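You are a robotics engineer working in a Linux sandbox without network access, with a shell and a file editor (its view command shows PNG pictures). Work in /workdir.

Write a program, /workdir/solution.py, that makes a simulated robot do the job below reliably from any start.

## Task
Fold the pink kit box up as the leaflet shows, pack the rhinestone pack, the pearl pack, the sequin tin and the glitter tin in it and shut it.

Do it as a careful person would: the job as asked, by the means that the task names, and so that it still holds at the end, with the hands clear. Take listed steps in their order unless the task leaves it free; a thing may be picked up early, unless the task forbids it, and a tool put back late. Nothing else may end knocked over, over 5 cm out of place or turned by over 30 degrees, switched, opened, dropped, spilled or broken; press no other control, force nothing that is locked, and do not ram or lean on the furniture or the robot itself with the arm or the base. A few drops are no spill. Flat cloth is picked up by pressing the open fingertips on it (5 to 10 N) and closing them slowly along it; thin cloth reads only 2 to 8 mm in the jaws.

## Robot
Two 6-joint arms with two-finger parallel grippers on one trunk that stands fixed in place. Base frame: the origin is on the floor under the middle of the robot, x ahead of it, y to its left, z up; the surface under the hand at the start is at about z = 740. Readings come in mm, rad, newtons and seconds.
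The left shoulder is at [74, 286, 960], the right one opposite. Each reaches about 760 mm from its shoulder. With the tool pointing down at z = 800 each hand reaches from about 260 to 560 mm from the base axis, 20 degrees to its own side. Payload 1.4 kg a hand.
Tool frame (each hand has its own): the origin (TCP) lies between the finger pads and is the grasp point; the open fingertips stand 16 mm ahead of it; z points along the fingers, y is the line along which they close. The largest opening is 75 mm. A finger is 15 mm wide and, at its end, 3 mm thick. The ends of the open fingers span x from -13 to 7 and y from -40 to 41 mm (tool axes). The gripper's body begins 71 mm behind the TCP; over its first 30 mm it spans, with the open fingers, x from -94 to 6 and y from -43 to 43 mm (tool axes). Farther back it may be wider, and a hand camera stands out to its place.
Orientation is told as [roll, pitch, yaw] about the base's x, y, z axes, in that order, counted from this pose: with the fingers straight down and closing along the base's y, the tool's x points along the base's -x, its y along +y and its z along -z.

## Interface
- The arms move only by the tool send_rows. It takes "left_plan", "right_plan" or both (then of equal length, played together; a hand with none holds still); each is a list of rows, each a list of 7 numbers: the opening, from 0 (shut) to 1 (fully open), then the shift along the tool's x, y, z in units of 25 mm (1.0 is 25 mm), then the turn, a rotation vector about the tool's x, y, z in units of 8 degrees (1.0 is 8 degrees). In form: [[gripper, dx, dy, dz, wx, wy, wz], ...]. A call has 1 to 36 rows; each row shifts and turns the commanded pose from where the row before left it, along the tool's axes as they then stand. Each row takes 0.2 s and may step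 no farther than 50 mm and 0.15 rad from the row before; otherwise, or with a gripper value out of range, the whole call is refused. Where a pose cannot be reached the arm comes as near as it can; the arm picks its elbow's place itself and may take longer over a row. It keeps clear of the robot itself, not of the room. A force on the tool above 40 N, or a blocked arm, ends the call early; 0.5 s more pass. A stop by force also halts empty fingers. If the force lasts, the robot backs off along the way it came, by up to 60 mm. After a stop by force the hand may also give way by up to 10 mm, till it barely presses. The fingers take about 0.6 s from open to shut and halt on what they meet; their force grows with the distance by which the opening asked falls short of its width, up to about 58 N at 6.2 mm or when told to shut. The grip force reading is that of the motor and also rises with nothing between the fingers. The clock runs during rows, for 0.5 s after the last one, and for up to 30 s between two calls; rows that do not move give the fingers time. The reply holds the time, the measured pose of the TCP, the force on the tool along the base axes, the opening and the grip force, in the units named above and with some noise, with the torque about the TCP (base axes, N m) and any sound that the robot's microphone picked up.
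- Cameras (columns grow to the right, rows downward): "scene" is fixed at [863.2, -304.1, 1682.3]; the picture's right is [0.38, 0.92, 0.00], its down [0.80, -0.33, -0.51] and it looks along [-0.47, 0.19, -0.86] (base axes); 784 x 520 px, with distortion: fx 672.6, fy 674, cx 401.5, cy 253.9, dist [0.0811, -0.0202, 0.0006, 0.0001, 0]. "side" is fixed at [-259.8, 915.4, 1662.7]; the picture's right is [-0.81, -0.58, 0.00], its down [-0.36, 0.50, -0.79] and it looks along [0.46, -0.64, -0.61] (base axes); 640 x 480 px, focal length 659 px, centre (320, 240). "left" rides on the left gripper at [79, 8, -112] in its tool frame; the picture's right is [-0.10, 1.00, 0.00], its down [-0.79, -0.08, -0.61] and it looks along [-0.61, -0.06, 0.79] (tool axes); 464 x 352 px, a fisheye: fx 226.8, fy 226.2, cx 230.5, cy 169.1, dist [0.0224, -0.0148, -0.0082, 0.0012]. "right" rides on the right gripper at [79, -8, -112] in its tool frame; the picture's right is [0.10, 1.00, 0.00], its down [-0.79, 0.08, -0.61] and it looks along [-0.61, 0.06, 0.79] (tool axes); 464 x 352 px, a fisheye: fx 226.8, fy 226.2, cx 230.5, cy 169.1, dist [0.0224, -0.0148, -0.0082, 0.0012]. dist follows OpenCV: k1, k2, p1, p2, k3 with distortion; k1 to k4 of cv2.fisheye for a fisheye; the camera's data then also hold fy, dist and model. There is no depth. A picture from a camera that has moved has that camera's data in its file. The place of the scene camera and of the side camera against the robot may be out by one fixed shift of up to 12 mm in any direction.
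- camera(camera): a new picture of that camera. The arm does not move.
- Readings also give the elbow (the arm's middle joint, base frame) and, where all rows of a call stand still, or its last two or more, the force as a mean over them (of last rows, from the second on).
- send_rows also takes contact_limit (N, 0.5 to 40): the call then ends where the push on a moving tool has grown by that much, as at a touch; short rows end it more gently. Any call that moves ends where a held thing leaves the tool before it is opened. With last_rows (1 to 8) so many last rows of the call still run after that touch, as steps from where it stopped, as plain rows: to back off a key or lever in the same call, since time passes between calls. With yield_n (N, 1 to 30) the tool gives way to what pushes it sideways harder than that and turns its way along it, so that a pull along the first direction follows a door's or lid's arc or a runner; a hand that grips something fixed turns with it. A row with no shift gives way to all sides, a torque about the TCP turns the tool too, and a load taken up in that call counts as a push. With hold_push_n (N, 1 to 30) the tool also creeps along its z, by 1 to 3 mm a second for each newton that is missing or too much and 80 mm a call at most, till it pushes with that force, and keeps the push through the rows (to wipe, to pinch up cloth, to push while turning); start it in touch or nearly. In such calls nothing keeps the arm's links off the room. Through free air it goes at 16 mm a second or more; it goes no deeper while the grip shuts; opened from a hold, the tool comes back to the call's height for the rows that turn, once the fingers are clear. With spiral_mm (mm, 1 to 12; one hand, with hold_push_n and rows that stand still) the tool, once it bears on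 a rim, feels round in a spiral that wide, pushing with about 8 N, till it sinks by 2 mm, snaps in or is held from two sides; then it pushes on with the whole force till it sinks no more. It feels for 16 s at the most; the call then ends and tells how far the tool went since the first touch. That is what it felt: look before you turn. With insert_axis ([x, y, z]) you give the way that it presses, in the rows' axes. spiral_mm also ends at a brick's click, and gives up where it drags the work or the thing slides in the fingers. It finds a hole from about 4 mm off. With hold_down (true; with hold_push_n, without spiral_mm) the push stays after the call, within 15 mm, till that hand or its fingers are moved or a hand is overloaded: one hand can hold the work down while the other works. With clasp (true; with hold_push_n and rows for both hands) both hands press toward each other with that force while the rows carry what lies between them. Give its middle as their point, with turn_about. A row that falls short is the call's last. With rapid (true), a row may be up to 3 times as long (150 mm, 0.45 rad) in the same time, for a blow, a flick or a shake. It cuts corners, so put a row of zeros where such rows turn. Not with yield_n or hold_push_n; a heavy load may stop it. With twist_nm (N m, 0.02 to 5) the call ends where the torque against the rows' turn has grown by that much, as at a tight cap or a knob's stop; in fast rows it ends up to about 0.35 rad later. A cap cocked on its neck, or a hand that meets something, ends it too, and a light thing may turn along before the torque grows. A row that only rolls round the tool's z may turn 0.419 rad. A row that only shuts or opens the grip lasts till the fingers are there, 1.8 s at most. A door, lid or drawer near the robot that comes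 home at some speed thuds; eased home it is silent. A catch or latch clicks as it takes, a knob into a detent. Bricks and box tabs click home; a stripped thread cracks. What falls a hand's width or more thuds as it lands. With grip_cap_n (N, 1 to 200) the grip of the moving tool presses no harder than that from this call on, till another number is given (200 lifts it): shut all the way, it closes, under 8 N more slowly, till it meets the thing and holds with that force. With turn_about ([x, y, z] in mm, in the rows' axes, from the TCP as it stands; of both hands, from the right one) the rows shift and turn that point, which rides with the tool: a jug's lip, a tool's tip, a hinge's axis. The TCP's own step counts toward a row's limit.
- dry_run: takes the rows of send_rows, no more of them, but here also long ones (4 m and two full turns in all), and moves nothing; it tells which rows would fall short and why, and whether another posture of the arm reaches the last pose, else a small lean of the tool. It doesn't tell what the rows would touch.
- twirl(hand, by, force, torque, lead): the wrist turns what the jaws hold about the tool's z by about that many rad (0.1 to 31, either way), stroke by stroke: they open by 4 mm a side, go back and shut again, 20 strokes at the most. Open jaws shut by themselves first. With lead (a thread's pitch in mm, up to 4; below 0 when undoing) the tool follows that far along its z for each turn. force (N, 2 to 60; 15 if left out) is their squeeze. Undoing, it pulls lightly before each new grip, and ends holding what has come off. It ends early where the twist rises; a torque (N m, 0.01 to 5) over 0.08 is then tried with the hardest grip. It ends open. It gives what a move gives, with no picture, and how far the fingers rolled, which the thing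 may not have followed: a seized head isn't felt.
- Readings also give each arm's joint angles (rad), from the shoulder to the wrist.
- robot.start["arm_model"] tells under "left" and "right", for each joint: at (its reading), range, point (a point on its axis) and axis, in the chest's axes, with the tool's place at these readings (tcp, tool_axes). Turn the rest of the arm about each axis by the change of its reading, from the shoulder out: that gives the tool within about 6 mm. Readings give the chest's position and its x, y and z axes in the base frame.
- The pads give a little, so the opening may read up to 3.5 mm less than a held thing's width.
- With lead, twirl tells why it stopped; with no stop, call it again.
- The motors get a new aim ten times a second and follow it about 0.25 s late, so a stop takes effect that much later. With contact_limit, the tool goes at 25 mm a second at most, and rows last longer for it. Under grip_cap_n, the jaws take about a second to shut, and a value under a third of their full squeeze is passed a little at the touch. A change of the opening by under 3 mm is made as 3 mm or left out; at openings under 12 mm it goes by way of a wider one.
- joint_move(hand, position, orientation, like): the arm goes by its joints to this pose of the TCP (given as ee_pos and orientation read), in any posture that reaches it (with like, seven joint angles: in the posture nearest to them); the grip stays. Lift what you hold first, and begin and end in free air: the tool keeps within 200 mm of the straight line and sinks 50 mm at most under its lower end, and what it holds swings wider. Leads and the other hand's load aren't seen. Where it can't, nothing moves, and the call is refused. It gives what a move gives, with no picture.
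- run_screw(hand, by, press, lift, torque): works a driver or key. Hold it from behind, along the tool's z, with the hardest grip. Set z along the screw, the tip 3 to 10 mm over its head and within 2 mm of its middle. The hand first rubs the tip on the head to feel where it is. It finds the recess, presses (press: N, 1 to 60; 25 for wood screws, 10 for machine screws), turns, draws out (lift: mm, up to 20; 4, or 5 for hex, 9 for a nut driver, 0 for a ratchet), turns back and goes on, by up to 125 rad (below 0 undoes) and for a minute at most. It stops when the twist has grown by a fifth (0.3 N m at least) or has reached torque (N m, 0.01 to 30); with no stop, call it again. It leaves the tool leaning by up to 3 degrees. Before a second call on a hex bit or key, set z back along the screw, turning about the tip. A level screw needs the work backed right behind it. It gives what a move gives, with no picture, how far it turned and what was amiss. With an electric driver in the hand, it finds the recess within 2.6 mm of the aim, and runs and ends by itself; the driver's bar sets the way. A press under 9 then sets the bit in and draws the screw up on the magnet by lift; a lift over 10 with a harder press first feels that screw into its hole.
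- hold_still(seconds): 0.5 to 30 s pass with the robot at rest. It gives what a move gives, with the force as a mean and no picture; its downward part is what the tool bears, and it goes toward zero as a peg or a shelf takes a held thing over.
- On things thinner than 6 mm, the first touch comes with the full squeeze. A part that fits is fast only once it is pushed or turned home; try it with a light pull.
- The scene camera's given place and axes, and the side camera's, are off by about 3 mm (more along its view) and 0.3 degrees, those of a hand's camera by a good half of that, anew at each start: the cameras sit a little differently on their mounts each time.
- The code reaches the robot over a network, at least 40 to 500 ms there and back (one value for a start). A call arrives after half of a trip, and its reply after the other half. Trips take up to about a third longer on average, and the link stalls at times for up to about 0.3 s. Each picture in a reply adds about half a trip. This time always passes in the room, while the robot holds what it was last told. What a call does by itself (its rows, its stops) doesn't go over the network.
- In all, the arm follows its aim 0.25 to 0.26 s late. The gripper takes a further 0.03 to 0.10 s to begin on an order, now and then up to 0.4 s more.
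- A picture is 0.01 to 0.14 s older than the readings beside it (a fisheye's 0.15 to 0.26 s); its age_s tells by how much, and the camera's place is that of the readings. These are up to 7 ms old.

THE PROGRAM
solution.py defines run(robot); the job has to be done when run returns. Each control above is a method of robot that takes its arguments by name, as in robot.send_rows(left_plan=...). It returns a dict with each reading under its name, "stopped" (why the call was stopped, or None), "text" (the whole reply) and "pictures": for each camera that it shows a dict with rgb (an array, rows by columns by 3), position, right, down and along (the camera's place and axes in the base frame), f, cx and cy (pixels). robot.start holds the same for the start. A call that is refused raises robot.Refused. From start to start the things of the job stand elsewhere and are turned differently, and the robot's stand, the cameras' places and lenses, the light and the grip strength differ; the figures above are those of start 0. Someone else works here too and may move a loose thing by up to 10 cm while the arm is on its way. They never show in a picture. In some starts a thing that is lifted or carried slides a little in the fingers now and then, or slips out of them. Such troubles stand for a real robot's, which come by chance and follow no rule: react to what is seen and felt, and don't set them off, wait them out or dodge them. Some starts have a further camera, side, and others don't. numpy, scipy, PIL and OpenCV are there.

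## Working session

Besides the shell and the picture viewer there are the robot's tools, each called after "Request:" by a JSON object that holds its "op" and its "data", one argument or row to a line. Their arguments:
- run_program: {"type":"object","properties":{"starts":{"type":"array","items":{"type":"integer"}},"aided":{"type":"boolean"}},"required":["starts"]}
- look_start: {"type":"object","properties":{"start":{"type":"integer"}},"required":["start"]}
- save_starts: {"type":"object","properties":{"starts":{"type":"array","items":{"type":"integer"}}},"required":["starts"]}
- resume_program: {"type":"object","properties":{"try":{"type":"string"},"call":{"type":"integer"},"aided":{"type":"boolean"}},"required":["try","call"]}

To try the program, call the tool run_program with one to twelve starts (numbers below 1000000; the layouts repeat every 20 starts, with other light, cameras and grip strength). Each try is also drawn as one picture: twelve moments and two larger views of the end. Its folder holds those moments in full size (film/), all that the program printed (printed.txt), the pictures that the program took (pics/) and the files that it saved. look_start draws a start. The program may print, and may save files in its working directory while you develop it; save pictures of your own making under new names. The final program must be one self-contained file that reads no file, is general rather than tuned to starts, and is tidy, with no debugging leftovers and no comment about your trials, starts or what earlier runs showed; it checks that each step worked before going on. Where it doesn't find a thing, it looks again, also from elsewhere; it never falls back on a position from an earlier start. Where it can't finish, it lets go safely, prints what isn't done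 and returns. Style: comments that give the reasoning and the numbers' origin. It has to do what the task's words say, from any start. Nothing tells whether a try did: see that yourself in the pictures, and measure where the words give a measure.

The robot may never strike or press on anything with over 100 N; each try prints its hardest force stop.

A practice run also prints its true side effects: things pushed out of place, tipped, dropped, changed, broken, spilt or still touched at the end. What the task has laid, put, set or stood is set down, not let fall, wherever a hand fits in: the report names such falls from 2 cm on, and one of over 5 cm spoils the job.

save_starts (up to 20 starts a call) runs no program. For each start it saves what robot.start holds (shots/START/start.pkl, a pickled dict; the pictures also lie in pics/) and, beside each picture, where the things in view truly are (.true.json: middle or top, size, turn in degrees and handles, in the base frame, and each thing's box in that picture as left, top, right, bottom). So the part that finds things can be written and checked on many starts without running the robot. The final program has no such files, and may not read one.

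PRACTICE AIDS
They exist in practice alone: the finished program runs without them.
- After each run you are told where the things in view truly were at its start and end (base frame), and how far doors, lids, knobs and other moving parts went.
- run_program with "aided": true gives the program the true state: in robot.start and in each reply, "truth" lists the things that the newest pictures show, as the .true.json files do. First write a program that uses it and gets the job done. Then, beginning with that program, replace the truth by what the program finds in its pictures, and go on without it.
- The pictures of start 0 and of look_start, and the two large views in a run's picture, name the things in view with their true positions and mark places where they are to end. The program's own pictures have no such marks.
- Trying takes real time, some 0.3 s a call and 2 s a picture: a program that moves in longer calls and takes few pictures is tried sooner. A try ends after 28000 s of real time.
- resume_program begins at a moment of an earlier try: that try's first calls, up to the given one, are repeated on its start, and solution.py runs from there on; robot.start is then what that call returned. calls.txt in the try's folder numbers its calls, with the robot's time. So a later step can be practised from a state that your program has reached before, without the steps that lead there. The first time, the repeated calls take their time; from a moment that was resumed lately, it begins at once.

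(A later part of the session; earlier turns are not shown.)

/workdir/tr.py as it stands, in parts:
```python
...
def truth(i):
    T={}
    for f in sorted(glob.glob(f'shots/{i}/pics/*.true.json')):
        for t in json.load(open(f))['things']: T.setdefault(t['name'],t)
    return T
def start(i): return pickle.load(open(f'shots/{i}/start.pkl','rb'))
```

View /workdir/v/a.png

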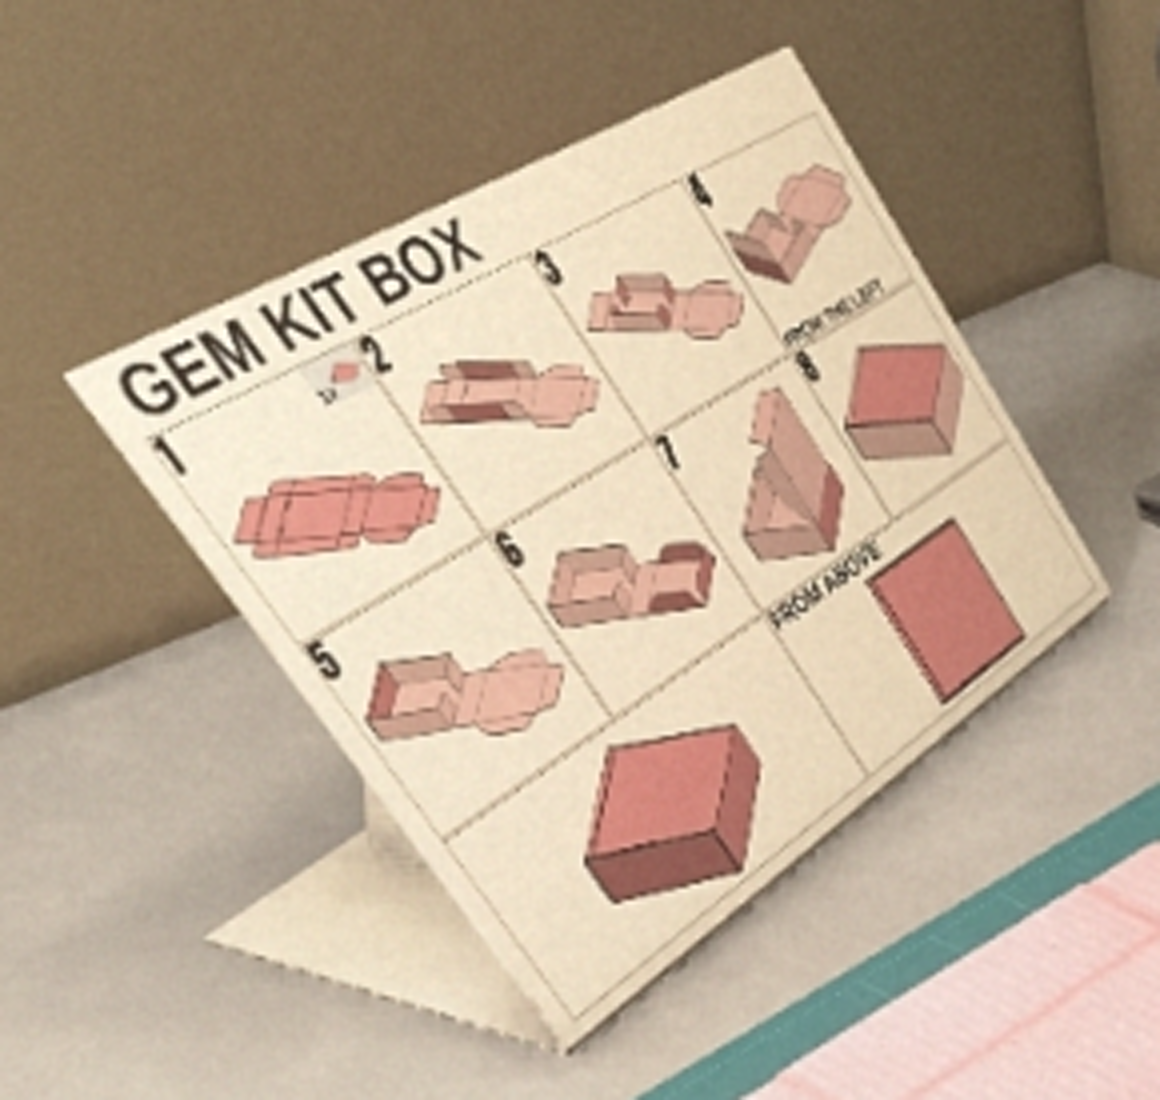

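```bash
cd /workdir; cat > kin.py <<'E'
import math
import numpy as np
import cv2
from scipy.spatial.transform import Rotation as Rot

R_DOWN = np.diag([-1.0, 1.0, -1.0])
def unit(v):
    v = np.asarray(v, float); return v / np.linalg.norm(v)
def rot(axis, deg):
    return Rot.from_rotvec(unit(axis) * math.radians(deg)).as_matrix()
def rotvec(R): return Rot.from_matrix(R).as_rotvec()
def expm(w): return cv2.Rodrigues(np.asarray(w, float))[0]
def pose(R, p):
    T = np.eye(4); T[:3, :3] = R; T[:3, 3] = p; return T
def inv(T): return pose(T[:3, :3].T, -T[:3, :3].T @ T[:3, 3])
def app(T, p): return np.asarray(p, float) @ T[:3, :3].T + T[:3, 3]
def rpy2R(o): return Rot.from_euler('xyz', o).as_matrix() @ R_DOWN
def R2rpy(R): return Rot.from_matrix(R @ R_DOWN).as_euler('xyz')
def aim(z, x):
    z = unit(z); x = unit(np.asarray(x, float) - np.dot(x, z) * z)
    return np.column_stack([x, np.cross(z, x), z])
J = [0, 1, 3, 4, 5, 6]
class Kin:
    def __init__(s, start, hand):
        m = start['arm_model'][hand]
        C = pose(np.array(start['chest axes']).T, start['chest position'])
        s.q0 = np.array(m['at'])[J]; s.lim = np.array(m['range'])[J]
        s.pt = app(C, np.array(m['point'])[J]); s.ax = np.array([unit(C[:3,:3] @ a) for a in np.array(m['axis'])[J]])
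        U, _, V = np.linalg.svd(np.array(m['tool_axes']).T)
        s.T0 = C @ pose(U @ V, m['tcp'])
    def fk(s, q, full=False):
        T = np.eye(4); P = []; A = []; Ts = []
        for i in range(6):
            P.append(app(T, s.pt[i])); A.append(T[:3, :3] @ s.ax[i])
            R = expm(s.ax[i] * (q[i] - s.q0[i]))
            T = T @ pose(R, s.pt[i] - R @ s.pt[i]); Ts.append(T)
        T = T @ s.T0
        return (T, np.array(P), np.array(A), Ts) if full else T
    def jac(s, q):
        T, P, A, _ = s.fk(q, True)
        return T, np.vstack([np.cross(A, T[:3, 3] - P).T, A.T])
    def ik(s, G, q=None, n=60):
        if q is None:
            q = s.q0.copy(); d = G[:2, 3] - s.pt[0][:2]; d0 = s.T0[:2, 3] - s.pt[0][:2]
            q[0] += (math.atan2(d[1], d[0]) - math.atan2(d0[1], d0[0])) * s.ax[0][2]; q[5] = 0
        q = np.array(q, float); W = np.array([1, 1, 1, 150, 150, 150.])
        for _ in range(n):
            T, Jm = s.jac(q)
            e = np.r_[G[:3, 3] - T[:3, 3], cv2.Rodrigues(G[:3, :3] @ T[:3, :3].T)[0].ravel()] * W
            if np.linalg.norm(e) < 0.05: break
            Jm = Jm * W[:, None]
            dq = np.linalg.solve(Jm.T @ Jm + 30 * np.eye(6), Jm.T @ e)
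            q = np.clip(q + dq * min(1, 0.4 / np.abs(dq).max()), s.lim[:, 0], s.lim[:, 1])
        return q, np.linalg.norm(e)
E
cat > cam.py <<'E'
class Cam:
    def __init__(s, p):
        s.rgb = p['rgb']; s.f = np.array([p['f'], p.get('fy', p['f'])]); s.c = np.array([p['cx'], p['cy']])
        s.fish = p.get('model') == 'fisheye'; s.d = np.array(p.get('dist', np.zeros(5)), float)
        U, _, V = np.linalg.svd(np.column_stack([p['right'], p['down'], p['along']]))
        s.T = pose(U @ V, p['position'])
    def pix(s, X):
        X = np.atleast_2d(X)
        if s.fish:
            r = np.hypot(X[:, 0], X[:, 1]) + 1e-9; t = np.arctan2(r, X[:, 2]); t2 = t * t; k = s.d
            return X[:, :2] * (t * (1 + t2 * (k[0] + t2 * (k[1] + t2 * (k[2] + t2 * k[3])))) / r)[:, None] * s.f + s.c
        z = np.maximum(X[:, 2], 1.0); x = X[:, 0] / z; y = X[:, 1] / z; r2 = np.minimum(x * x + y * y, 1.5); k1, k2, p1, p2, k3 = s.d
        g = 1 + r2 * (k1 + r2 * (k2 + r2 * k3))
        return np.column_stack([x * g + 2 * p1 * x * y + p2 * (r2 + 2 * x * x), y * g + p1 * (r2 + 2 * y * y) + 2 * p2 * x * y]) * s.f + s.c
    def project(s, P, T=None):
        return s.pix(app(inv(s.T if T is None else T), np.atleast_2d(P)))
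    def rays(s, px):
        px = np.atleast_2d(np.asarray(px, float)); K = np.array([[s.f[0], 0, s.c[0]], [0, s.f[1], s.c[1]], [0, 0, 1]])
        if s.fish:
            n = (px - s.c) / s.f; r = np.linalg.norm(n, axis=1) + 1e-9; t = r.copy(); k = s.d
            for _ in range(8):
                t2 = t * t; t = r / (1 + t2 * (k[0] + t2 * (k[1] + t2 * (k[2] + t2 * k[3]))))
            return np.column_stack([n * (np.sin(t) / r)[:, None], np.cos(t)])
        n = cv2.undistortPoints(px[:, None], K, s.d)[:, 0]; v = np.column_stack([n, np.ones(len(n))])
        return v / np.linalg.norm(v, axis=1)[:, None]
    def on_plane(s, px, z, T=None):
        T = s.T if T is None else T; d = s.rays(px) @ T[:3, :3].T
        return T[:3, 3] + d * ((z - T[2, 3]) / d[:, 2])[:, None]
E
cat kin.py cam.py > lib0.py
python3 -c "
from lib0 import *; from tr import *
# ortho views of the blank from the fixed cameras
acc=[]
for i in [0,5,7,8,9,10,11,12,13,15,1]:
    s=start(i);T=truth(i);b=T['pink kit box'];B=pose(rot([0,0,1],b['yaw']),b['centre'])
    v,u=np.meshgrid(np.arange(-230,400,.5),np.arange(-170,170,.5))
    c=Cam(s['pictures']['scene']);px=c.project(app(B,np.column_stack([u.ravel(),v.ravel(),np.full(u.size,2)]))).astype('f4')
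    im=cv2.remap(c.rgb,px[:,0].reshape(u.shape),px[:,1].reshape(u.shape),cv2.INTER_CUBIC)
    acc.append(im)
cv2.imwrite('v/a.png',np.vstack([acc[3],acc[6]])[...,::-1])
"

```

```text
(no output)
```

View /workdir/v/a.png

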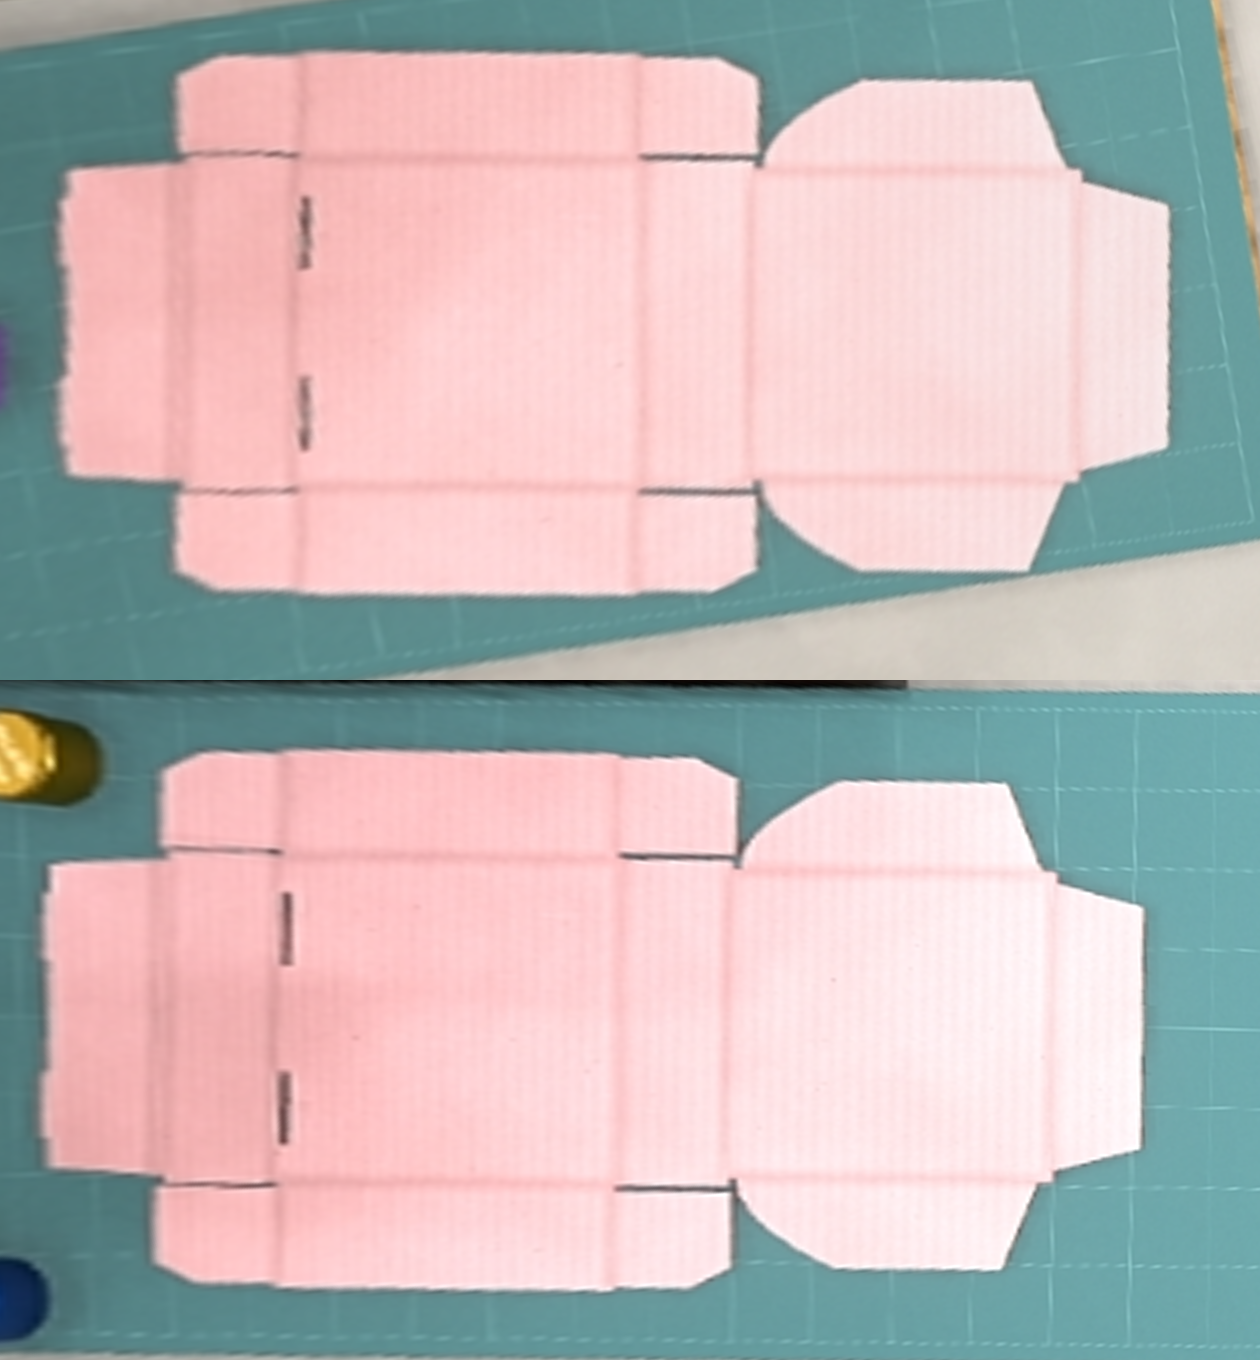

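```bash
cd /workdir; python3 -c "
from lib0 import *; from tr import *
s=start(19);c=Cam(s['pictures']['scene'])
P=lambda x,y:(30+x/4,15+y/4)
print(c.on_plane([P(568,1050),P(1108,597),P(208,940)],741))
for z in (900,920,940,960,980): print(z,c.on_plane([P(65,378),P(788,47)],z).round())
k=Kin(s,'left');print(k.pt,k.ax,k.lim)
k=Kin(s,'right');print(k.pt,k.ax,k.lim)
a=cv2.imread('shots/19/pics/000_left.png');b=cv2.imread('shots/19/pics/000_right.png')
cv2.imwrite('v/a.png',cv2.resize(np.hstack([a,b]),None,fx=1.6,fy=1.6,interpolation=cv2.INTER_CUBIC))
"
```

```text
[[631.49038602 307.14012923 741.        ]
 [732.01624627 -99.25759132 741.        ]
 [812.41157754 352.86135571 741.        ]]
900 [[1018.  248.  900.]
 [1152. -272.  900.]]
920 [[ 969.  267.  920.]
 [1098. -231.  920.]]
940 [[ 921.  287.  940.]
 [1044. -190.  940.]]
960 [[ 872.  306.  960.]
 [ 990. -149.  960.]]
980 [[ 824.  326.  980.]
 [ 936. -109.  980.]]
[[  60.1  300.1  919. ]
 [  77.2  289.8  959.9]
 [ 138.   253.3 1214.2]
 [ 354.1  123.6 1203. ]
 [ 389.1  102.6 1129.7]
 [ 355.7  122.5 1093.7]] [[ 0.          0.         -1.        ]
 [ 0.51468691  0.8573782   0.        ]
 [ 0.51468691  0.8573782   0.        ]
 [ 0.51468691  0.8573782   0.        ]
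 [ 0.8572335  -0.51462011  0.0178007 ]
 [-0.01280038  0.01330039  0.99982961]] [[-2.58309  3.01942]
 [-1.53589  2.05949]
 [ 0.03491  3.05433]
 [-1.53589  1.53589]
 [ 0.03491  3.10669]
 [-2.05949  2.05949]]
[[  60.1 -299.9  919. ]
 [  79.6 -295.4  959.9]
 [ 120.8 -286.  1220.5]
 [ 363.9 -230.7 1259. ]
 [ 403.3 -221.8 1185.5]
 [ 365.1 -230.1 1149.7]] [[ 0.          0.          1.        ]
 [-0.22198846  0.97504929  0.        ]
 [-0.22198846  0.97504929  0.        ]
 [-0.22198846  0.97504929  0.        ]
 [-0.97497763 -0.22199491 -0.01169973]
 [ 0.00929985  0.0120998  -0.99988355]] [[-2.58309  3.01942]
 [-1.53589  2.05949]
 [ 0.03491  3.05433]
 [-1.53589  1.53589]
 [ 0.03491  3.10669]
 [-2.05949  2.05949]]
```

View /workdir/v/a.png

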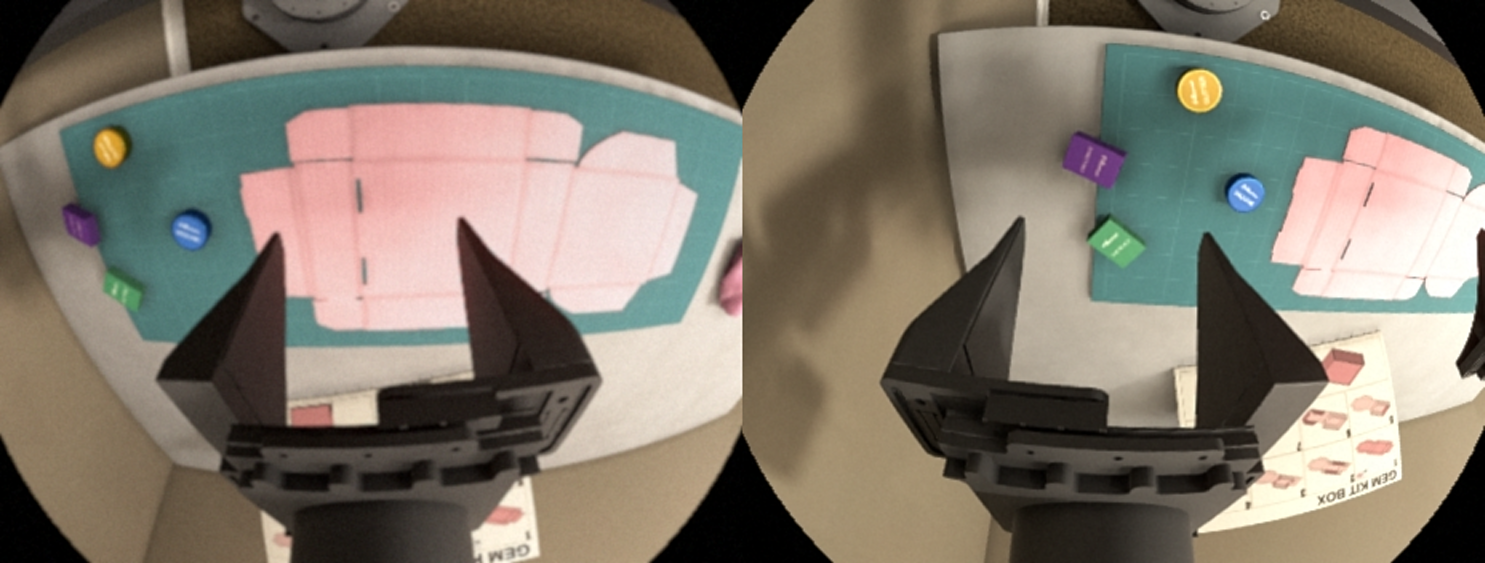

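```bash
cd /workdir; cat > e1.py <<'E'
import pickle
np.set_printoptions(precision=1,suppress=True,linewidth=200)
def meas(r,h): return pose(rpy2R(r[h+'_orientation']), r[h+'_ee_pos'])
def rows_to(A,B,g,step=30,ang=0.12):
    w=rotvec(A[:3,:3].T@B[:3,:3]); n=int(max(1,math.ceil(np.linalg.norm(B[:3,3]-A[:3,3])/step),math.ceil(np.linalg.norm(w)/ang)))
    out=[];P=A
    for i in range(1,n+1):
        Q=pose(A[:3,:3]@expm(w*i/n),A[:3,3]+(B[:3,3]-A[:3,3])*i/n);D=inv(P)@Q
        out.append([g]+list(D[:3,3]/25)+list(rotvec(D[:3,:3])/math.radians(8)));P=Q
    return [[float(x) for x in r] for r in out]
def run(robot):
    r=robot.start; log=[]
    def show(tag,r,h,G=None):
        M=meas(r,h); s=''
        if G is not None: s=f' err {M[:3,3]-G[:3,3]} {np.degrees(rotvec(M[:3,:3]@G[:3,:3].T))}'
        print(tag,r['clock'],M[:3,3],'F',r[h+'_force'],r['stopped'],list(r.get('pictures',{})),s)
    cmd={h:meas(r,h) for h in('left','right')}
    def go(h,G,g=1.0,**k):
        r=robot.send_rows(**{h+'_plan':rows_to(cmd[h],G,g)},**k);cmd[h]=G;show('go',r,h,G);return r
    for i in range(2):
        r=robot.send_rows(left_plan=[[1,0,0,0,0,0,0]]*2);show('zero',r,'left',cmd['left'])
    print(r['text']);print([k for k in r])
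    go('left',pose(R_DOWN,[400,150,900]))
    for i in range(2):
        r=robot.send_rows(left_plan=[[1,0,0,0,0,0,0]]*2);show('zero',r,'left',cmd['left'])
    for d in (1,2,3,4,5,4,3,2,1,0): go('left',pose(R_DOWN,[400,150+d,900]))
    for d in (2,4,6,4,2,0): go('left',pose(R_DOWN,[400,150,900+d]))
    go('left',pose(R_DOWN,[400,150,1000]))
    go('left',pose(rot([0,1,0],-50)@R_DOWN,[640,170,1000]))
    p=robot.camera(camera='left');print(p['text'],list(p))
    go('left',pose(rot([0,1,0],-50)@R_DOWN,[660,220,930]))
    robot.camera(camera='left')
    go('left',pose(rot([0,1,0],-50)@R_DOWN,[690,90,930]))
    robot.camera(camera='left')
    go('left',pose(R_DOWN,[420,150,950]))
    print(robot.dry_run(left_plan=rows_to(cmd['left'],pose(R_DOWN,[900,150,800]),1.0,200))['text'])
E
cat kin.py cam.py e1.py > solution.py
```

```text
(no output)
```

Request:
{"op": "run_program", "data": {
  "starts": [19],
  "aided": true
}}

```text
start 19: the program ran to its end; ended at 32 s after 30 calls; force stops 0; side effects: none; picture: runs/002_start19/film.png
truly, at the start (base frame, mm): pink kit box middle [422.0, 193.0, 750.0], turned 0.0 degrees; rhinestone pack middle [378.0, -250.0, 757.0], turned -17.0 degrees; pink kit box inside top [422.0, 194.0, 752.0], turned 0.0 degrees; pearl pack middle [481.0, -218.0, 758.0], turned 142.0 degrees; sequin tin middle [400.0, -75.0, 758.0], turned 63.0 degrees; glitter tin middle [290.0, -150.0, 758.0], turned -160.0 degrees; pink kit box left front ear middle [314.0, 80.0, 750.0], turned to -0.0 degrees (shut 90.0, open 0.0); pink kit box left side middle [314.0, 193.0, 750.0], turned to -0.0 degrees (shut 90.0, open 0.0); pink kit box front wall middle [422.0, 79.0, 750.0], turned to -0.0 degrees (shut 90.0, open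 0.0); pink kit box wall top middle [422.0, 49.0, 750.0], turned to 0.0 degrees (shut 90.0, open 0.0); teal project board middle [422.0, 194.0, 744.0], turned -90.0 degrees; pink kit box inner wall middle [422.0, 20.0, 750.0], turned to 0.0 degrees (shut 90.0, open 0.0); pink kit box left back ear middle [314.0, 305.0, 750.0], turned to 0.0 degrees (shut 90.0, open 0.0); pink kit box back wall middle [422.0, 306.0, 750.0], turned to -0.0 degrees (shut 90.0, open 0.0); pink kit box right front ear middle [530.0, 80.0, 750.0], turned to -0.0 degrees (shut 90.0, open 0.0); pink kit box right side middle [530.0, 192.0, 750.0], turned to -0.0 degrees (shut 90.0, open 0.0)
truly, at the end (base frame, mm): pink kit box middle [422.0, 193.0, 750.0], turned 0.0 degrees; rhinestone pack middle [378.0, -250.0, 757.0], turned -17.0 degrees; pink kit box inside top [422.0, 194.0, 752.0], turned 0.0 degrees; pearl pack middle [481.0, -218.0, 758.0], turned 142.0 degrees; sequin tin middle [400.0, -75.0, 758.0], turned 63.0 degrees; glitter tin middle [290.0, -150.0, 758.0], turned -160.0 degrees; teal project board middle [422.0, 194.0, 744.0], turned -90.0 degrees; pink kit box front wall middle [422.0, 79.0, 750.0], turned to -0.0 degrees (shut 90.0, open 0.0); pink kit box wall top middle [422.0, 49.0, 750.0], turned to 0.0 degrees (shut 90.0, open 0.0); pink kit box right side middle [530.0, 192.0, 750.0], turned to -0.0 degrees (shut 90.0, open 0.0); pink kit box left side middle [314.0, 193.0, 750.0], turned to -0.0 degrees (shut 90.0, open 0.0); pink kit box right front ear middle [530.0, 80.0, 750.0], turned to -0.0 degrees (shut 90.0, open 0.0); pink kit box left front ear middle [314.0, 80.0, 750.0], turned to -0.0 degrees (shut 90.0, open 0.0); pink kit box inner wall middle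 [422.0, 20.0, 750.0], turned to 0.0 degrees (shut 90.0, open 0.0); pink kit box back wall middle [422.0, 306.0, 750.0], turned to -0.0 degrees (shut 90.0, open 0.0); pink kit box right back ear middle [530.0, 305.0, 750.0], turned to 0.0 degrees (shut 90.0, open 0.0)
truly, parts that move: pink kit box left front ear turns from 90 (shut) to 0 (open) degrees: -0 at the start, -0 to -0 on the way, -0 at the end; pink kit box left side turns from 90 (shut) to 0 (open) degrees: -0 at the start, -0 to -0 on the way, -0 at the end; pink kit box front wall turns from 90 (shut) to 0 (open) degrees: -0 at the start, -0 to -0 on the way, -0 at the end; pink kit box wall top turns from 90 (shut) to 0 (open) degrees: 0 at the start, 0 to 0 on the way, 0 at the end; pink kit box inner wall turns from 90 (shut) to 0 (open) degrees: 0 at the start, 0 to 0 on the way, 0 at the end; pink kit box left back ear turns from 90 (shut) to 0 (open) degrees: 0 at the start, 0 to 0 on the way, 0 at the end; pink kit box back wall turns from 90 (shut) to 0 (open) degrees: -0 at the start, -0 to -0 on the way, -0 at the end; pink kit box right front ear turns from 90 (shut) to 0 (open) degrees: -0 at the start, -0 to -0 on the way, -0 at the end
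h', 'pictures']
go 3.6 [395.6 149.7 901.1] F [-5.5, 2.1, -0.7] None []  err [-4.4 -0.3  1.1] [-0.   0.2  0.2]
zero 4.7 [395.8 149.7 901.2] F [-3.4, 1.7, 0.1] None []  err [-4.2 -0.3  1.2] [-0.   0.1  0.3]
zero 5.8 [395.9 149.7 901.2] F [-3.4, 0.3, -0.1] None []  err [-4.1 -0.3  1.2] [-0.   0.1  0.3]
go 6.7 [396.3 149.6 901.2] F [0.0, -1.3, 1.3] None []  err [-3.7 -1.4  1.2] [0.  0.  0.3]
go 7.7 [396.3 150.8 901.5] F [-3.7, 0.0, -0.2] None []  err [-3.7 -1.2  1.5] [-0.   0.1  0.3]
go 8.6 [396.8 151.2 901.5] F [-1.6, -0.2, 0.3] None []  err [-3.2 -1.8  1.5] [-0.   0.1  0.3]
go 9.5 [397.2 151.8 901.2] F [-0.9, 0.1, 0.2] None []  err [-2.8 -2.2  1.2] [-0.   0.1  0.3]
go 10.3 [397.7 153.  901.3] F [1.0, -0.4, 0.6] None []  err [-2.3 -2.   1.3] [0.  0.  0.3]
go 11.2 [397.2 152.8 901.2] F [-0.9, 0.3, 0.2] None []  err [-2.8 -1.2  1.2] [-0.   0.1  0.3]
go 12.1 [397.  152.5 901.3] F [-2.7, 0.6, -1.1] None []  err [-3.  -0.5  1.3] [-0.   0.1  0.2]
go 13.1 [397.  151.9 901.3] F [-1.4, 0.6, 1.1] None []  err [-3.  -0.1  1.3] [-0.   0.1  0.1]
go 13.9 [396.9 151.5 901.3] F [-1.8, 0.5, -0.8] None []  err [-3.1  0.5  1.3] [-0.   0.1  0.1]
go 14.8 [398.  151.  902.4] F [-4.2, 1.3, -1.4] None []  err [-2.   1.   2.4] [-0.1 -0.1  0.1]
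go 15.8 [399.9 150.2 904. ] F [-3.4, 1.6, -0.8] None []  err [-0.1  0.2  2. ] [-0.3 -0.5  0.1]
go 16.7 [400.3 150.4 905.1] F [-3.4, 1.7, 0.7] None []  err [0.3 0.4 1.1] [-0.3 -0.5  0.1]
go 17.6 [401.  150.  907.6] F [-2.9, 1.0, -1.0] None []  err [1.  0.  1.6] [-0.3 -0.6  0.1]
go 18.5 [401.  149.5 907.4] F [-4.8, 1.9, -1.1] None []  err [ 1.  -0.5  3.4] [-0.3 -0.6  0.1]
go 19.4 [401.9 150.1 906.9] F [-0.4, -0.9, 0.7] None []  err [1.9 0.1 4.9] [-0.4 -0.8  0.2]
go 20.3 [401.6 150.4 905.5] F [-0.4, -1.0, 0.9] None []  err [1.6 0.4 5.5] [-0.3 -0.6  0.2]
go 21.8 [407.6 147.1 993.3] F [-4.2, 1.5, -3.2] None []  err [ 7.6 -2.9 -6.7] [-1.1 -2.7  0.1]
go 24.2 [636.3 167.1 998.2] F [-2.1, 0.3, 0.8] None []  err [-3.7 -2.9 -1.8] [-0.5 -0.3 -0.3]
taken ['stopped', 'text', 'taken', 'truth', 'pictures']
go 25.8 [659.6 219.1 935.3] F [0.7, 0.1, 2.7] None []  err [-0.4 -0.9  5.3] [ 0.2 -1.   0.7]
go 28.2 [685.7  91.4 912.5] F [-0.1, -0.1, 0.1] None []  err [ -4.3   1.4 -17.5] [ 0.5  1.1 -0.4]
go 31.3 [423.9 150.  935.9] F [-1.2, -0.2, -1.0] None []  err [  3.9   0.  -14.1] [ 0.5 -0.4 -0.4]
left hand would fall short: row 1, 2, 3 (row 1: joint 4 at its end (1 is at the shoulder); short by 106.0 mm and 0.0 rad; no clear posture reaches the last pose from here)
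```

```bash
cd /workdir; R=runs/002_start19; ls $R $R/pics $R/film; head -24 $R/printed.txt; tail -8 $R/calls.txt | cut -c1-250; python3 -c "
import cv2,glob,numpy as np
f=sorted(glob.glob('$R/pics/*left.png'))[-2:]
cv2.imwrite('v/a.png',cv2.resize(np.hstack([cv2.imread(x)[::-1,::-1] for x in f]),None,fx=1.8,fy=1.8,interpolation=cv2.INTER_CUBIC))
"
```

```text
runs/002_start19:
calls.txt
film
film.png
pics
printed.txt
solution.py

runs/002_start19/film:
00_0s.png
01_6s.png
02_6s.png
03_11s.png
04_11s.png
05_17s.png
06_17s.png
07_22s.png
08_22s.png
09_28s.png
10_28s.png
11_32s.png

runs/002_start19/pics:
000_left.json
000_left.png
000_right.json
000_right.png
000_scene.json
000_scene.png
000_side.json
000_side.png
028_left.json
028_left.png
030_left.json
030_left.png
033_left.json
033_left.png
zero 1.1 [313.4 120.8 962.5] F [0.1, -0.1, -0.1] None []  err [0.3 0.1 0. ] [-0.  -0.1  0.1]
zero 2.1 [313.4 120.8 962.5] F [0.1, 0.6, -0.3] None []  err [0.3 0.1 0. ] [-0.  -0.1  0.1]
clock: 2.1
left_ee_pos: [313.4, 120.8, 962.5]
left_orientation: [-0.014, -0.014, 0.0]
left_force: [0.1, 0.6, -0.3]
left_mean force: [-0.31, 0.22, 0.02]
left_torque: [-0.01, -0.03, -0.02]
left_width: 75.1
left_grasp_force: 0.1
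left_joint angles: [0.539, 0.272, 0.0, 1.583, 1.267, 1.566, 0.539]
left_elbow: [138.1, 253.0, 1214.0]
right_ee_pos: [322.3, -228.8, 1018.3]
right_orientation: [0.012, -0.008, 0.0]
right_force: [-0.7, 0.2, 0.4]
right_mean force: [0.04, -0.28, -0.04]
right_torque: [0.01, 0.03, 0.0]
right_width: 75.1
right_grasp_force: 0.2
right_joint angles: [0.223, 0.161, 0.0, 1.497, 1.471, 1.56, 0.223]
right_elbow: [120.9, -286.1, 1221.1]
left joints allow a turn about the tool's z of: [2.793, -1.571]
chest position: [0.1, 0.1, 959.9]
chest axes: [[1.0, 0.0, 0.0], [0.0, 1.0, 0.0], [0.0, 0.0, 1.0]]
23 24.2 s send_rows
24 24.4 s camera
25 25.8 s send_rows
26 26.0 s camera
27 28.2 s send_rows
28 28.4 s camera
29 31.3 s send_rows
30 31.4 s dry_run
```

View /workdir/v/a.png

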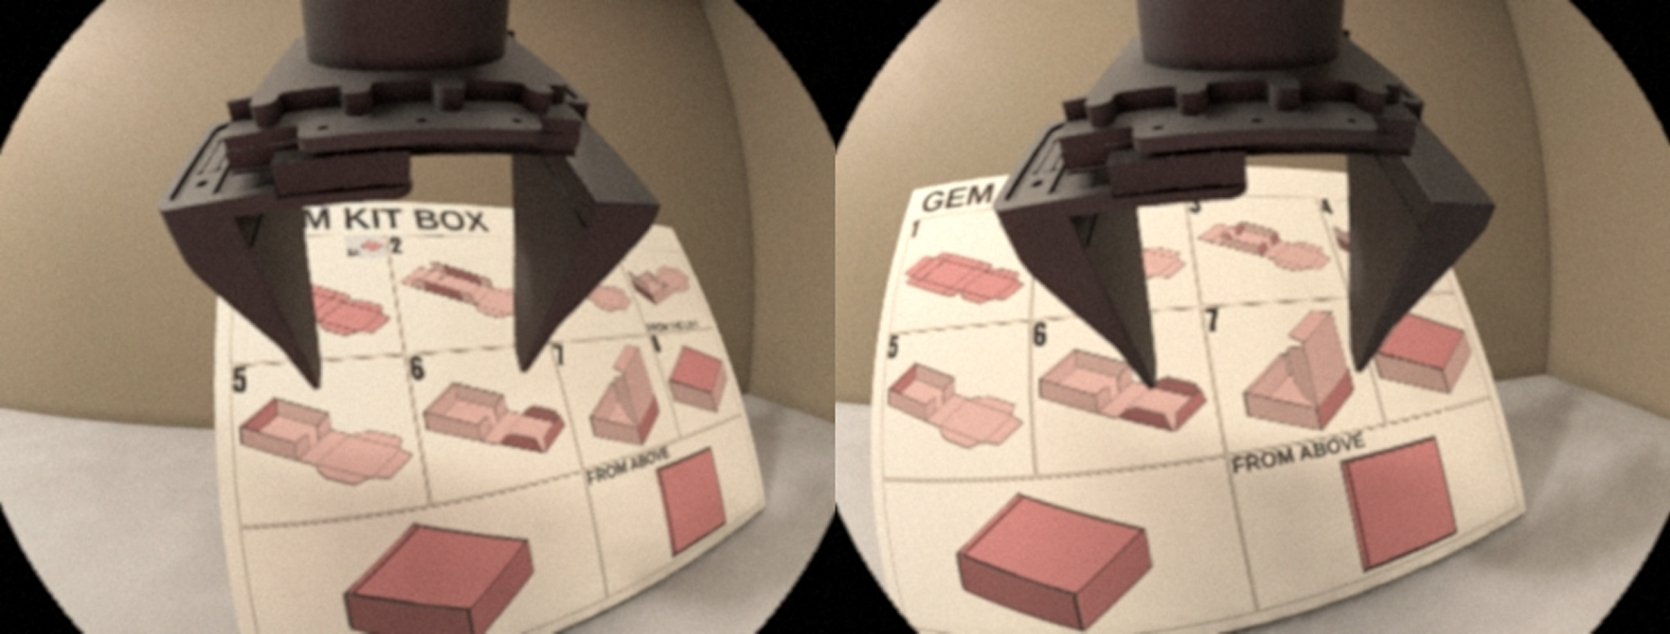

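```bash
cd /workdir; cat > dev0.py <<'E'
import pickle
np.set_printoptions(precision=1,suppress=True,linewidth=200)
def meas(r,h): return pose(rpy2R(r[h+'_orientation']), r[h+'_ee_pos'])
def rows_to(A,B,g,step=30,ang=0.12):
    w=rotvec(A[:3,:3].T@B[:3,:3]); n=int(max(1,math.ceil(np.linalg.norm(B[:3,3]-A[:3,3])/step),math.ceil(np.linalg.norm(w)/ang)))
    out=[];P=A
    for i in range(1,n+1):
        Q=pose(A[:3,:3]@expm(w*i/n),A[:3,3]+(B[:3,3]-A[:3,3])*i/n);D=inv(P)@Q
        out.append([g]+list(D[:3,3]/25)+list(rotvec(D[:3,:3])/math.radians(8)));P=Q
    return [[float(x) for x in r] for r in out]
class Dev:
    def __init__(s,robot):
        s.robot=robot;s.r=robot.start;s.cmd={h:meas(s.r,h) for h in('left','right')};s.log=[('start',None,s.r)];s.g={'left':1.0,'right':1.0}
    def go(s,h,G,g=None,step=30,tag='go',**k):
        if g is not None: s.g[h]=g
        rows=rows_to(s.cmd[h],G,s.g[h],step)
        while rows:
            r=s.robot.send_rows(**{h+'_plan':rows[:36]},**k);rows=rows[36:]
        s.cmd[h]=G;s.r=r;s.log.append((tag,(h,G),r));return r
    def pic(s,c):
        r=s.robot.camera(camera=c);s.log.append(('pic',(c,s.r),r));return r
    def save(s): pickle.dump(s.log,open('log.pkl','wb'))
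E
cat > e2.py <<'E'
def run(robot):
    D=Dev(robot);rng=np.random.default_rng(1)
    try:
        A=pose(R_DOWN,[400,150,860]);B=pose(R_DOWN,[450,100,900])
        for i in range(4): D.go('left',A,tag='A');D.go('left',B,tag='B')
        D.go('left',pose(R_DOWN,[440,50,940]))
        D.go('right',pose(R_DOWN,[350,-150,900]))
        for g in (1.0,0.0):
          for a in (0,-45,-90,-135,-180)[::1 if g else -1]:
            G=pose(rot([0,1,0],a+90)@aim([0,1,0],[-1,0,0])  ,[350,60,850])
            G=pose(rot([0,1,0],a)@aim([0,1,0],[0,0,1]),[350,60,850]) if 0 else G
            if a<-135: continue
            r=D.go('right',G,g);D.go('right',G);print(a,r['right_ee_pos'],r['right_joint angles'],r['stopped']);D.pic('left');D.pic('right')
        D.go('right',pose(R_DOWN,[330,-200,950]),1.0)
        for i in range(50):
            p=[rng.uniform(280,540),rng.uniform(80,400),rng.uniform(830,930)]
            R=rot([0,0,1],rng.uniform(-70,40))@rot([0,1,0],rng.uniform(-40,10))@rot([1,0,0],rng.uniform(-30,30))@R_DOWN
            G=pose(R,p)
            if Kin(robot.start,'left').ik(G)[1]>0.5: continue
            D.go('left',G,tag='rnd');D.go('left',G,tag='rest');D.pic('left')
    finally: D.save()
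E
cat kin.py cam.py dev0.py e2.py > solution.py
```

```text
(no output)
```

Request:
{"op": "run_program", "data": {
  "starts": [19]
}}

```text
start 19: the program ran to its end; ended at 198 s after 172 calls; force stops 0; side effects: none; picture: runs/003_start19/film.png
truly, at the start (base frame, mm): pink kit box middle [422.0, 193.0, 750.0], turned 0.0 degrees; rhinestone pack middle [378.0, -250.0, 757.0], turned -17.0 degrees; pink kit box inside top [422.0, 194.0, 752.0], turned 0.0 degrees; pearl pack middle [481.0, -218.0, 758.0], turned 142.0 degrees; sequin tin middle [400.0, -75.0, 758.0], turned 63.0 degrees; glitter tin middle [290.0, -150.0, 758.0], turned -160.0 degrees; pink kit box left front ear middle [314.0, 80.0, 750.0], turned to -0.0 degrees (shut 90.0, open 0.0); pink kit box left side middle [314.0, 193.0, 750.0], turned to -0.0 degrees (shut 90.0, open 0.0); pink kit box front wall middle [422.0, 79.0, 750.0], turned to -0.0 degrees (shut 90.0, open 0.0); pink kit box wall top middle [422.0, 49.0, 750.0], turned to 0.0 degrees (shut 90.0, open 0.0); teal project board middle [422.0, 194.0, 744.0], turned -90.0 degrees; pink kit box inner wall middle [422.0, 20.0, 750.0], turned to 0.0 degrees (shut 90.0, open 0.0); pink kit box left back ear middle [314.0, 305.0, 750.0], turned to 0.0 degrees (shut 90.0, open 0.0); pink kit box back wall middle [422.0, 306.0, 750.0], turned to -0.0 degrees (shut 90.0, open 0.0); pink kit box right front ear middle [530.0, 80.0, 750.0], turned to -0.0 degrees (shut 90.0, open 0.0); pink kit box right side middle [530.0, 192.0, 750.0], turned to -0.0 degrees (shut 90.0, open 0.0)
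truly, at the end (base frame, mm): pink kit box middle [422.0, 193.0, 750.0], turned 0.0 degrees; rhinestone pack middle [378.0, -250.0, 757.0], turned -17.0 degrees; pink kit box inside top [422.0, 194.0, 752.0], turned 0.0 degrees; pearl pack middle [481.0, -218.0, 758.0], turned 142.0 degrees; sequin tin middle [418.0, -72.0, 758.0], turned 59.0 degrees; glitter tin middle [290.0, -150.0, 758.0], turned -160.0 degrees; pink kit box lid middle [422.0, 414.0, 750.0], turned to 0.0 degrees (shut 90.0, open 0.0); pink kit box right lid wing middle [520.0, 417.0, 750.0], turned to 0.0 degrees (shut 90.0, open 0.0); pink kit box back wall middle [422.0, 306.0, 750.0], turned to -0.0 degrees (shut 90.0, open 0.0); pink kit box right back ear middle [530.0, 305.0, 750.0], turned to 0.0 degrees (shut 90.0, open 0.0); pink kit box lid flap middle [422.0, 517.0, 750.0], turned to 0.0 degrees (shut 90.0, open 0.0); pink kit box left lid wing middle [325.0, 417.0, 750.0], turned to 0.0 degrees (shut 90.0, open 0.0); pink kit box left back ear middle [314.0, 305.0, 750.0], turned to 0.0 degrees (shut 90.0, open 0.0); teal project board middle [422.0, 194.0, 744.0], turned -90.0 degrees; pink kit box right side middle [530.0, 192.0, 750.0], turned to -0.0 degrees (shut 90.0, open 0.0); pink kit box left side middle [314.0, 193.0, 750.0], turned to -0.0 degrees (shut 90.0, open 0.0)
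truly, parts that move: pink kit box left front ear turns from 90 (shut) to 0 (open) degrees: -0 at the start, -0 to -0 on the way, -0 at the end; pink kit box left side turns from 90 (shut) to 0 (open) degrees: -0 at the start, -0 to -0 on the way, -0 at the end; pink kit box front wall turns from 90 (shut) to 0 (open) degrees: -0 at the start, -0 to -0 on the way, -0 at the end; pink kit box wall top turns from 90 (shut) to 0 (open) degrees: 0 at the start, 0 to 0 on the way, 0 at the end; pink kit box inner wall turns from 90 (shut) to 0 (open) degrees: 0 at the start, 0 to 0 on the way, 0 at the end; pink kit box left back ear turns from 90 (shut) to 0 (open) degrees: 0 at the start, 0 to 0 on the way, 0 at the end; pink kit box back wall turns from 90 (shut) to 0 (open) degrees: -0 at the start, -0 to -0 on the way, -0 at the end; pink kit box right front ear turns from 90 (shut) to 0 (open) degrees: -0 at the start, -0 to -0 on the way, -0 at the end
0 [356.3, 19.1, 863.6] [0.422, 0.789, 0.0, 2.101, -0.426, 0.347, 2.049] None
-45 [349.4, 16.8, 858.8] [0.421, 0.791, 0.0, 1.986, -0.283, 0.333, 1.258] None
-90 [351.0, 16.7, 855.9] [0.436, 0.728, 0.0, 1.958, -0.236, 0.34, 0.531] None
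-135 [351.3, 17.2, 855.5] [0.466, 0.611, 0.0, 2.04, -0.251, 0.36, -0.197] None
-135 [350.2, 16.7, 855.3] [0.466, 0.607, 0.0, 2.046, -0.251, 0.36, -0.201] None
-90 [348.0, 19.5, 862.9] [0.447, 0.696, 0.0, 1.969, -0.23, 0.353, 0.517] None
-45 [351.6, 21.0, 865.0] [0.429, 0.777, 0.0, 1.981, -0.295, 0.342, 1.258] None
0 [351.5, 19.3, 861.5] [0.428, 0.792, 0.0, 2.11, -0.429, 0.337, 2.053] None
```

```bash
cd /workdir; ls runs runs/003*
```

```text
runs:
002_start19
003_start19

runs/003_start19:
calls.txt
film
film.png
log.pkl
pics
printed.txt
solution.py
```

```bash
cd /workdir; python3 -c "
from lib0 import *
exec(open('dev0.py').read())
L=pickle.load(open('runs/003_start19/log.pkl','rb'))
ims=[]
for tag,a,r in L[1:75]:
    if tag=='pic':
        if a[0]=='left' and len(ims)<8: ims.append(r['pictures']['left']['rgb'][:230,60:420])
        continue
    h,G=a;M=meas(r,h)
    print(tag,h[0],G[:3,3],M[:3,3]-G[:3,3],np.degrees(rotvec(M[:3,:3]@G[:3,:3].T)),r[h+'_force'],r[h+'_torque'],[k for k in r if not k.startswith(('left_','right_','chest','left j','right j')) and k not in('stopped','text','clock','pictures')])
cv2.imwrite('v/a.png',cv2.resize(np.vstack([np.hstack(ims[:4]),np.hstack(ims[4:])]),None,fx=1.3,fy=1.3)[...,::-1])
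print([x[2]['text'] for x in L if x[0]=='go'][2][-400:])
" | awk 'NR<14||NR>27'
```

```text
A l [400. 150. 860.] [-2.8 -0.5  2.7] [-0.   0.3  0.2] [-4.4, 1.4, 0.1] [0.0, 0.03, 0.03] []
B l [450. 100. 900.] [1.7 1.1 2.1] [-0.3 -0.4 -0.2] [-6.2, 2.5, -2.2] [-0.06, -0.1, -0.03] []
A l [400. 150. 860.] [-2.3 -1.5 -3.2] [0.4 1.2 0.3] [5.5, -2.8, -0.2] [0.04, 0.09, 0.02] []
B l [450. 100. 900.] [ 2.3 -0.3  2.1] [-0.5 -0.6 -0.2] [-8.4, 4.8, -2.4] [-0.04, -0.07, -0.07] []
A l [400. 150. 860.] [-2.2 -2.1 -4.6] [0.4 1.3 0.3] [5.5, -2.5, 0.4] [0.0, 0.06, 0.06] []
B l [450. 100. 900.] [0.6 1.5 1.6] [-0.4 -0.4 -0.2] [-8.5, 3.7, -1.7] [-0.07, -0.08, -0.03] []
A l [400. 150. 860.] [-1.8 -1.  -3. ] [0.4 1.2 0.3] [4.7, -2.0, -0.1] [0.01, 0.09, 0.05] []
B l [450. 100. 900.] [2.1 2.1 0.4] [-0.3 -0.4 -0.1] [-9.5, 4.5, -2.0] [-0.06, -0.08, -0.07] []
go l [440.  50. 940.] [ 22.7  14.  -17.1] [-2.8 -5.  -0.4] [-6.2, 4.1, -3.8] [-0.17, -0.35, -0.05] ['left hand out of reach, approached as far as the arm can']
go r [ 350. -150.  900.] [-0.2  0.8  5.3] [ 0.6 -0.5 -0.1] [-3.1, -1.2, 0.3] [-0.05, -0.02, -0.02] []
go r [350.  60. 850.] [  6.3 -40.9  13.6] [-13.9 -14.5  13.1] [1.4, -0.9, 0.8] [-0.05, -0.03, -0.04] ['right hand out of reach, approached as far as the arm can']
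go r [350.  60. 850.] [  6.2 -40.9  13.5] [-13.9 -14.5  13.1] [1.5, -1.3, 0.0] [-0.03, -0.01, 0.0] []
go r [350.  60. 850.] [ -0.6 -43.2   8.8] [-13.8 -13.   13.8] [-2.2, -0.8, -0.5] [0.03, 0.01, -0.01] []
rnd l [413.1 384.1 844.4] [  3.4  21.3 -17.4] [0.3 0.4 0.3] [2.7, 0.5, 0.3] [0.02, 0.05, 0.03] []
rest l [413.1 384.1 844.4] [  3.2  21.5 -17.4] [0.2 0.4 0.5] [2.4, 0.3, -0.3] [0.04, 0.06, 0.02] []
rnd l [495.2 210.9 885. ] [  5.9  21.2 -15.2] [-0.7 -1.   0.6] [-7.5, 2.2, -1.9] [-0.02, -0.07, 0.07] []
rest l [495.2 210.9 885. ] [  6.4  21.1 -15. ] [-0.8 -1.1  0.7] [-4.6, 1.6, -1.0] [-0.02, -0.06, 0.03] []
rnd l [365.7 332.3 860.3] [  2.5  22.6 -22.8] [ 0.2  1.  -0.5] [1.7, -0.1, 0.1] [0.04, 0.03, 0.04] []
rest l [365.7 332.3 860.3] [  2.5  22.6 -22.9] [ 0.2  1.  -0.5] [2.2, 1.1, -0.9] [0.01, 0.04, -0.02] []
rnd l [332.9 163.9 905. ] [  3.1  21.7 -19.2] [-0.7 -0.3 -0.1] [-1.6, 3.1, -0.6] [-0.12, -0.02, -0.06] []
rest l [332.9 163.9 905. ] [  3.2  21.6 -19.2] [-0.7 -0.3 -0.1] [-0.7, 1.2, -1.1] [0.0, -0.03, -0.05] []
rnd l [530.  311.9 884.1] [ -2.3  22.9 -18.7] [0.  0.3 0.5] [-6.1, -1.4, 0.3] [0.02, -0.03, 0.06] []
rest l [530.  311.9 884.1] [ -1.1  23.1 -18.2] [0.1 0.1 0.5] [-3.4, -0.4, 1.0] [0.01, 0.0, 0.06] []
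rnd l [290.3 249.1 875.9] [  8.1  20.2 -19.2] [-0.9 -0.5  0.4] [2.3, 0.3, -0.2] [-0.02, -0.08, 0.0] []
rest l [290.3 249.1 875.9] [  8.1  20.3 -19.2] [-0.9 -0.5  0.4] [2.3, 0.0, -0.1] [-0.05, -0.02, -0.01] []
rnd l [434.2 163.2 914. ] [  4.6  21.3 -16.4] [-0.8 -0.5 -0.3] [-5.4, 4.3, -1.3] [-0.06, -0.07, -0.02] []
rest l [434.2 163.2 914. ] [  4.9  21.3 -16.1] [-0.8 -0.5 -0.2] [-3.0, 1.4, 0.1] [-0.07, -0.02, -0.01] []
rnd l [318.5 342.3 898.3] [  3.1  17.2 -19.7] [-0.6  0.7 -0.3] [3.1, -0.8, 0.8] [-0.03, 0.05, 0.0] []
rest l [318.5 342.3 898.3] [  3.7  17.8 -19.8] [-0.6  0.5 -0.2] [2.1, -1.4, 0.6] [-0.08, 0.04, -0.01] []
rnd l [329.7 106.1 915.5] [  5.9  23.9 -19.4] [-0.  -1.4  0.2] [-3.5, 2.9, -2.0] [0.06, -0.12, -0.01] []
rest l [329.7 106.1 915.5] [  5.8  23.9 -19.6] [-0.  -1.3  0.2] [-2.4, 1.1, 0.1] [0.04, -0.09, 0.0] []
rnd l [351.3  82.3 894.6] [  3.1  24.7 -16.2] [ 0.6 -0.1  0.8] [-3.8, 2.2, 1.0] [0.07, -0.03, 0.0] []
rest l [351.3  82.3 894.6] [  3.2  24.9 -16.5] [ 0.6 -0.1  0.8] [-1.2, 1.5, 0.1] [0.06, 0.02, 0.02] []
rnd l [336.  284.6 910.5] [  2.4  17.9 -20.8] [-0.4  0.5 -0.2] [3.5, -0.8, 1.8] [-0.02, 0.09, 0.01] []
gles: [0.422, 0.789, 0.0, 2.101, -0.426, 0.347, 2.049]
right_elbow: [249.1, -215.1, 1146.0]
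right hand out of reach, approached as far as the arm can: row 15 (row 15: joint 6 at its end (1 is at the shoulder); short by 7.0 mm and 0.07 rad)
right joints allow a turn about the tool's z of: [0.0, -4.189]
chest position: [0.1, 0.1, 959.9]
chest axes: [[1.0, 0.0, 0.0], [0.0, 1.0, 0.0], [0.0, 0.0, 1.0]]
```

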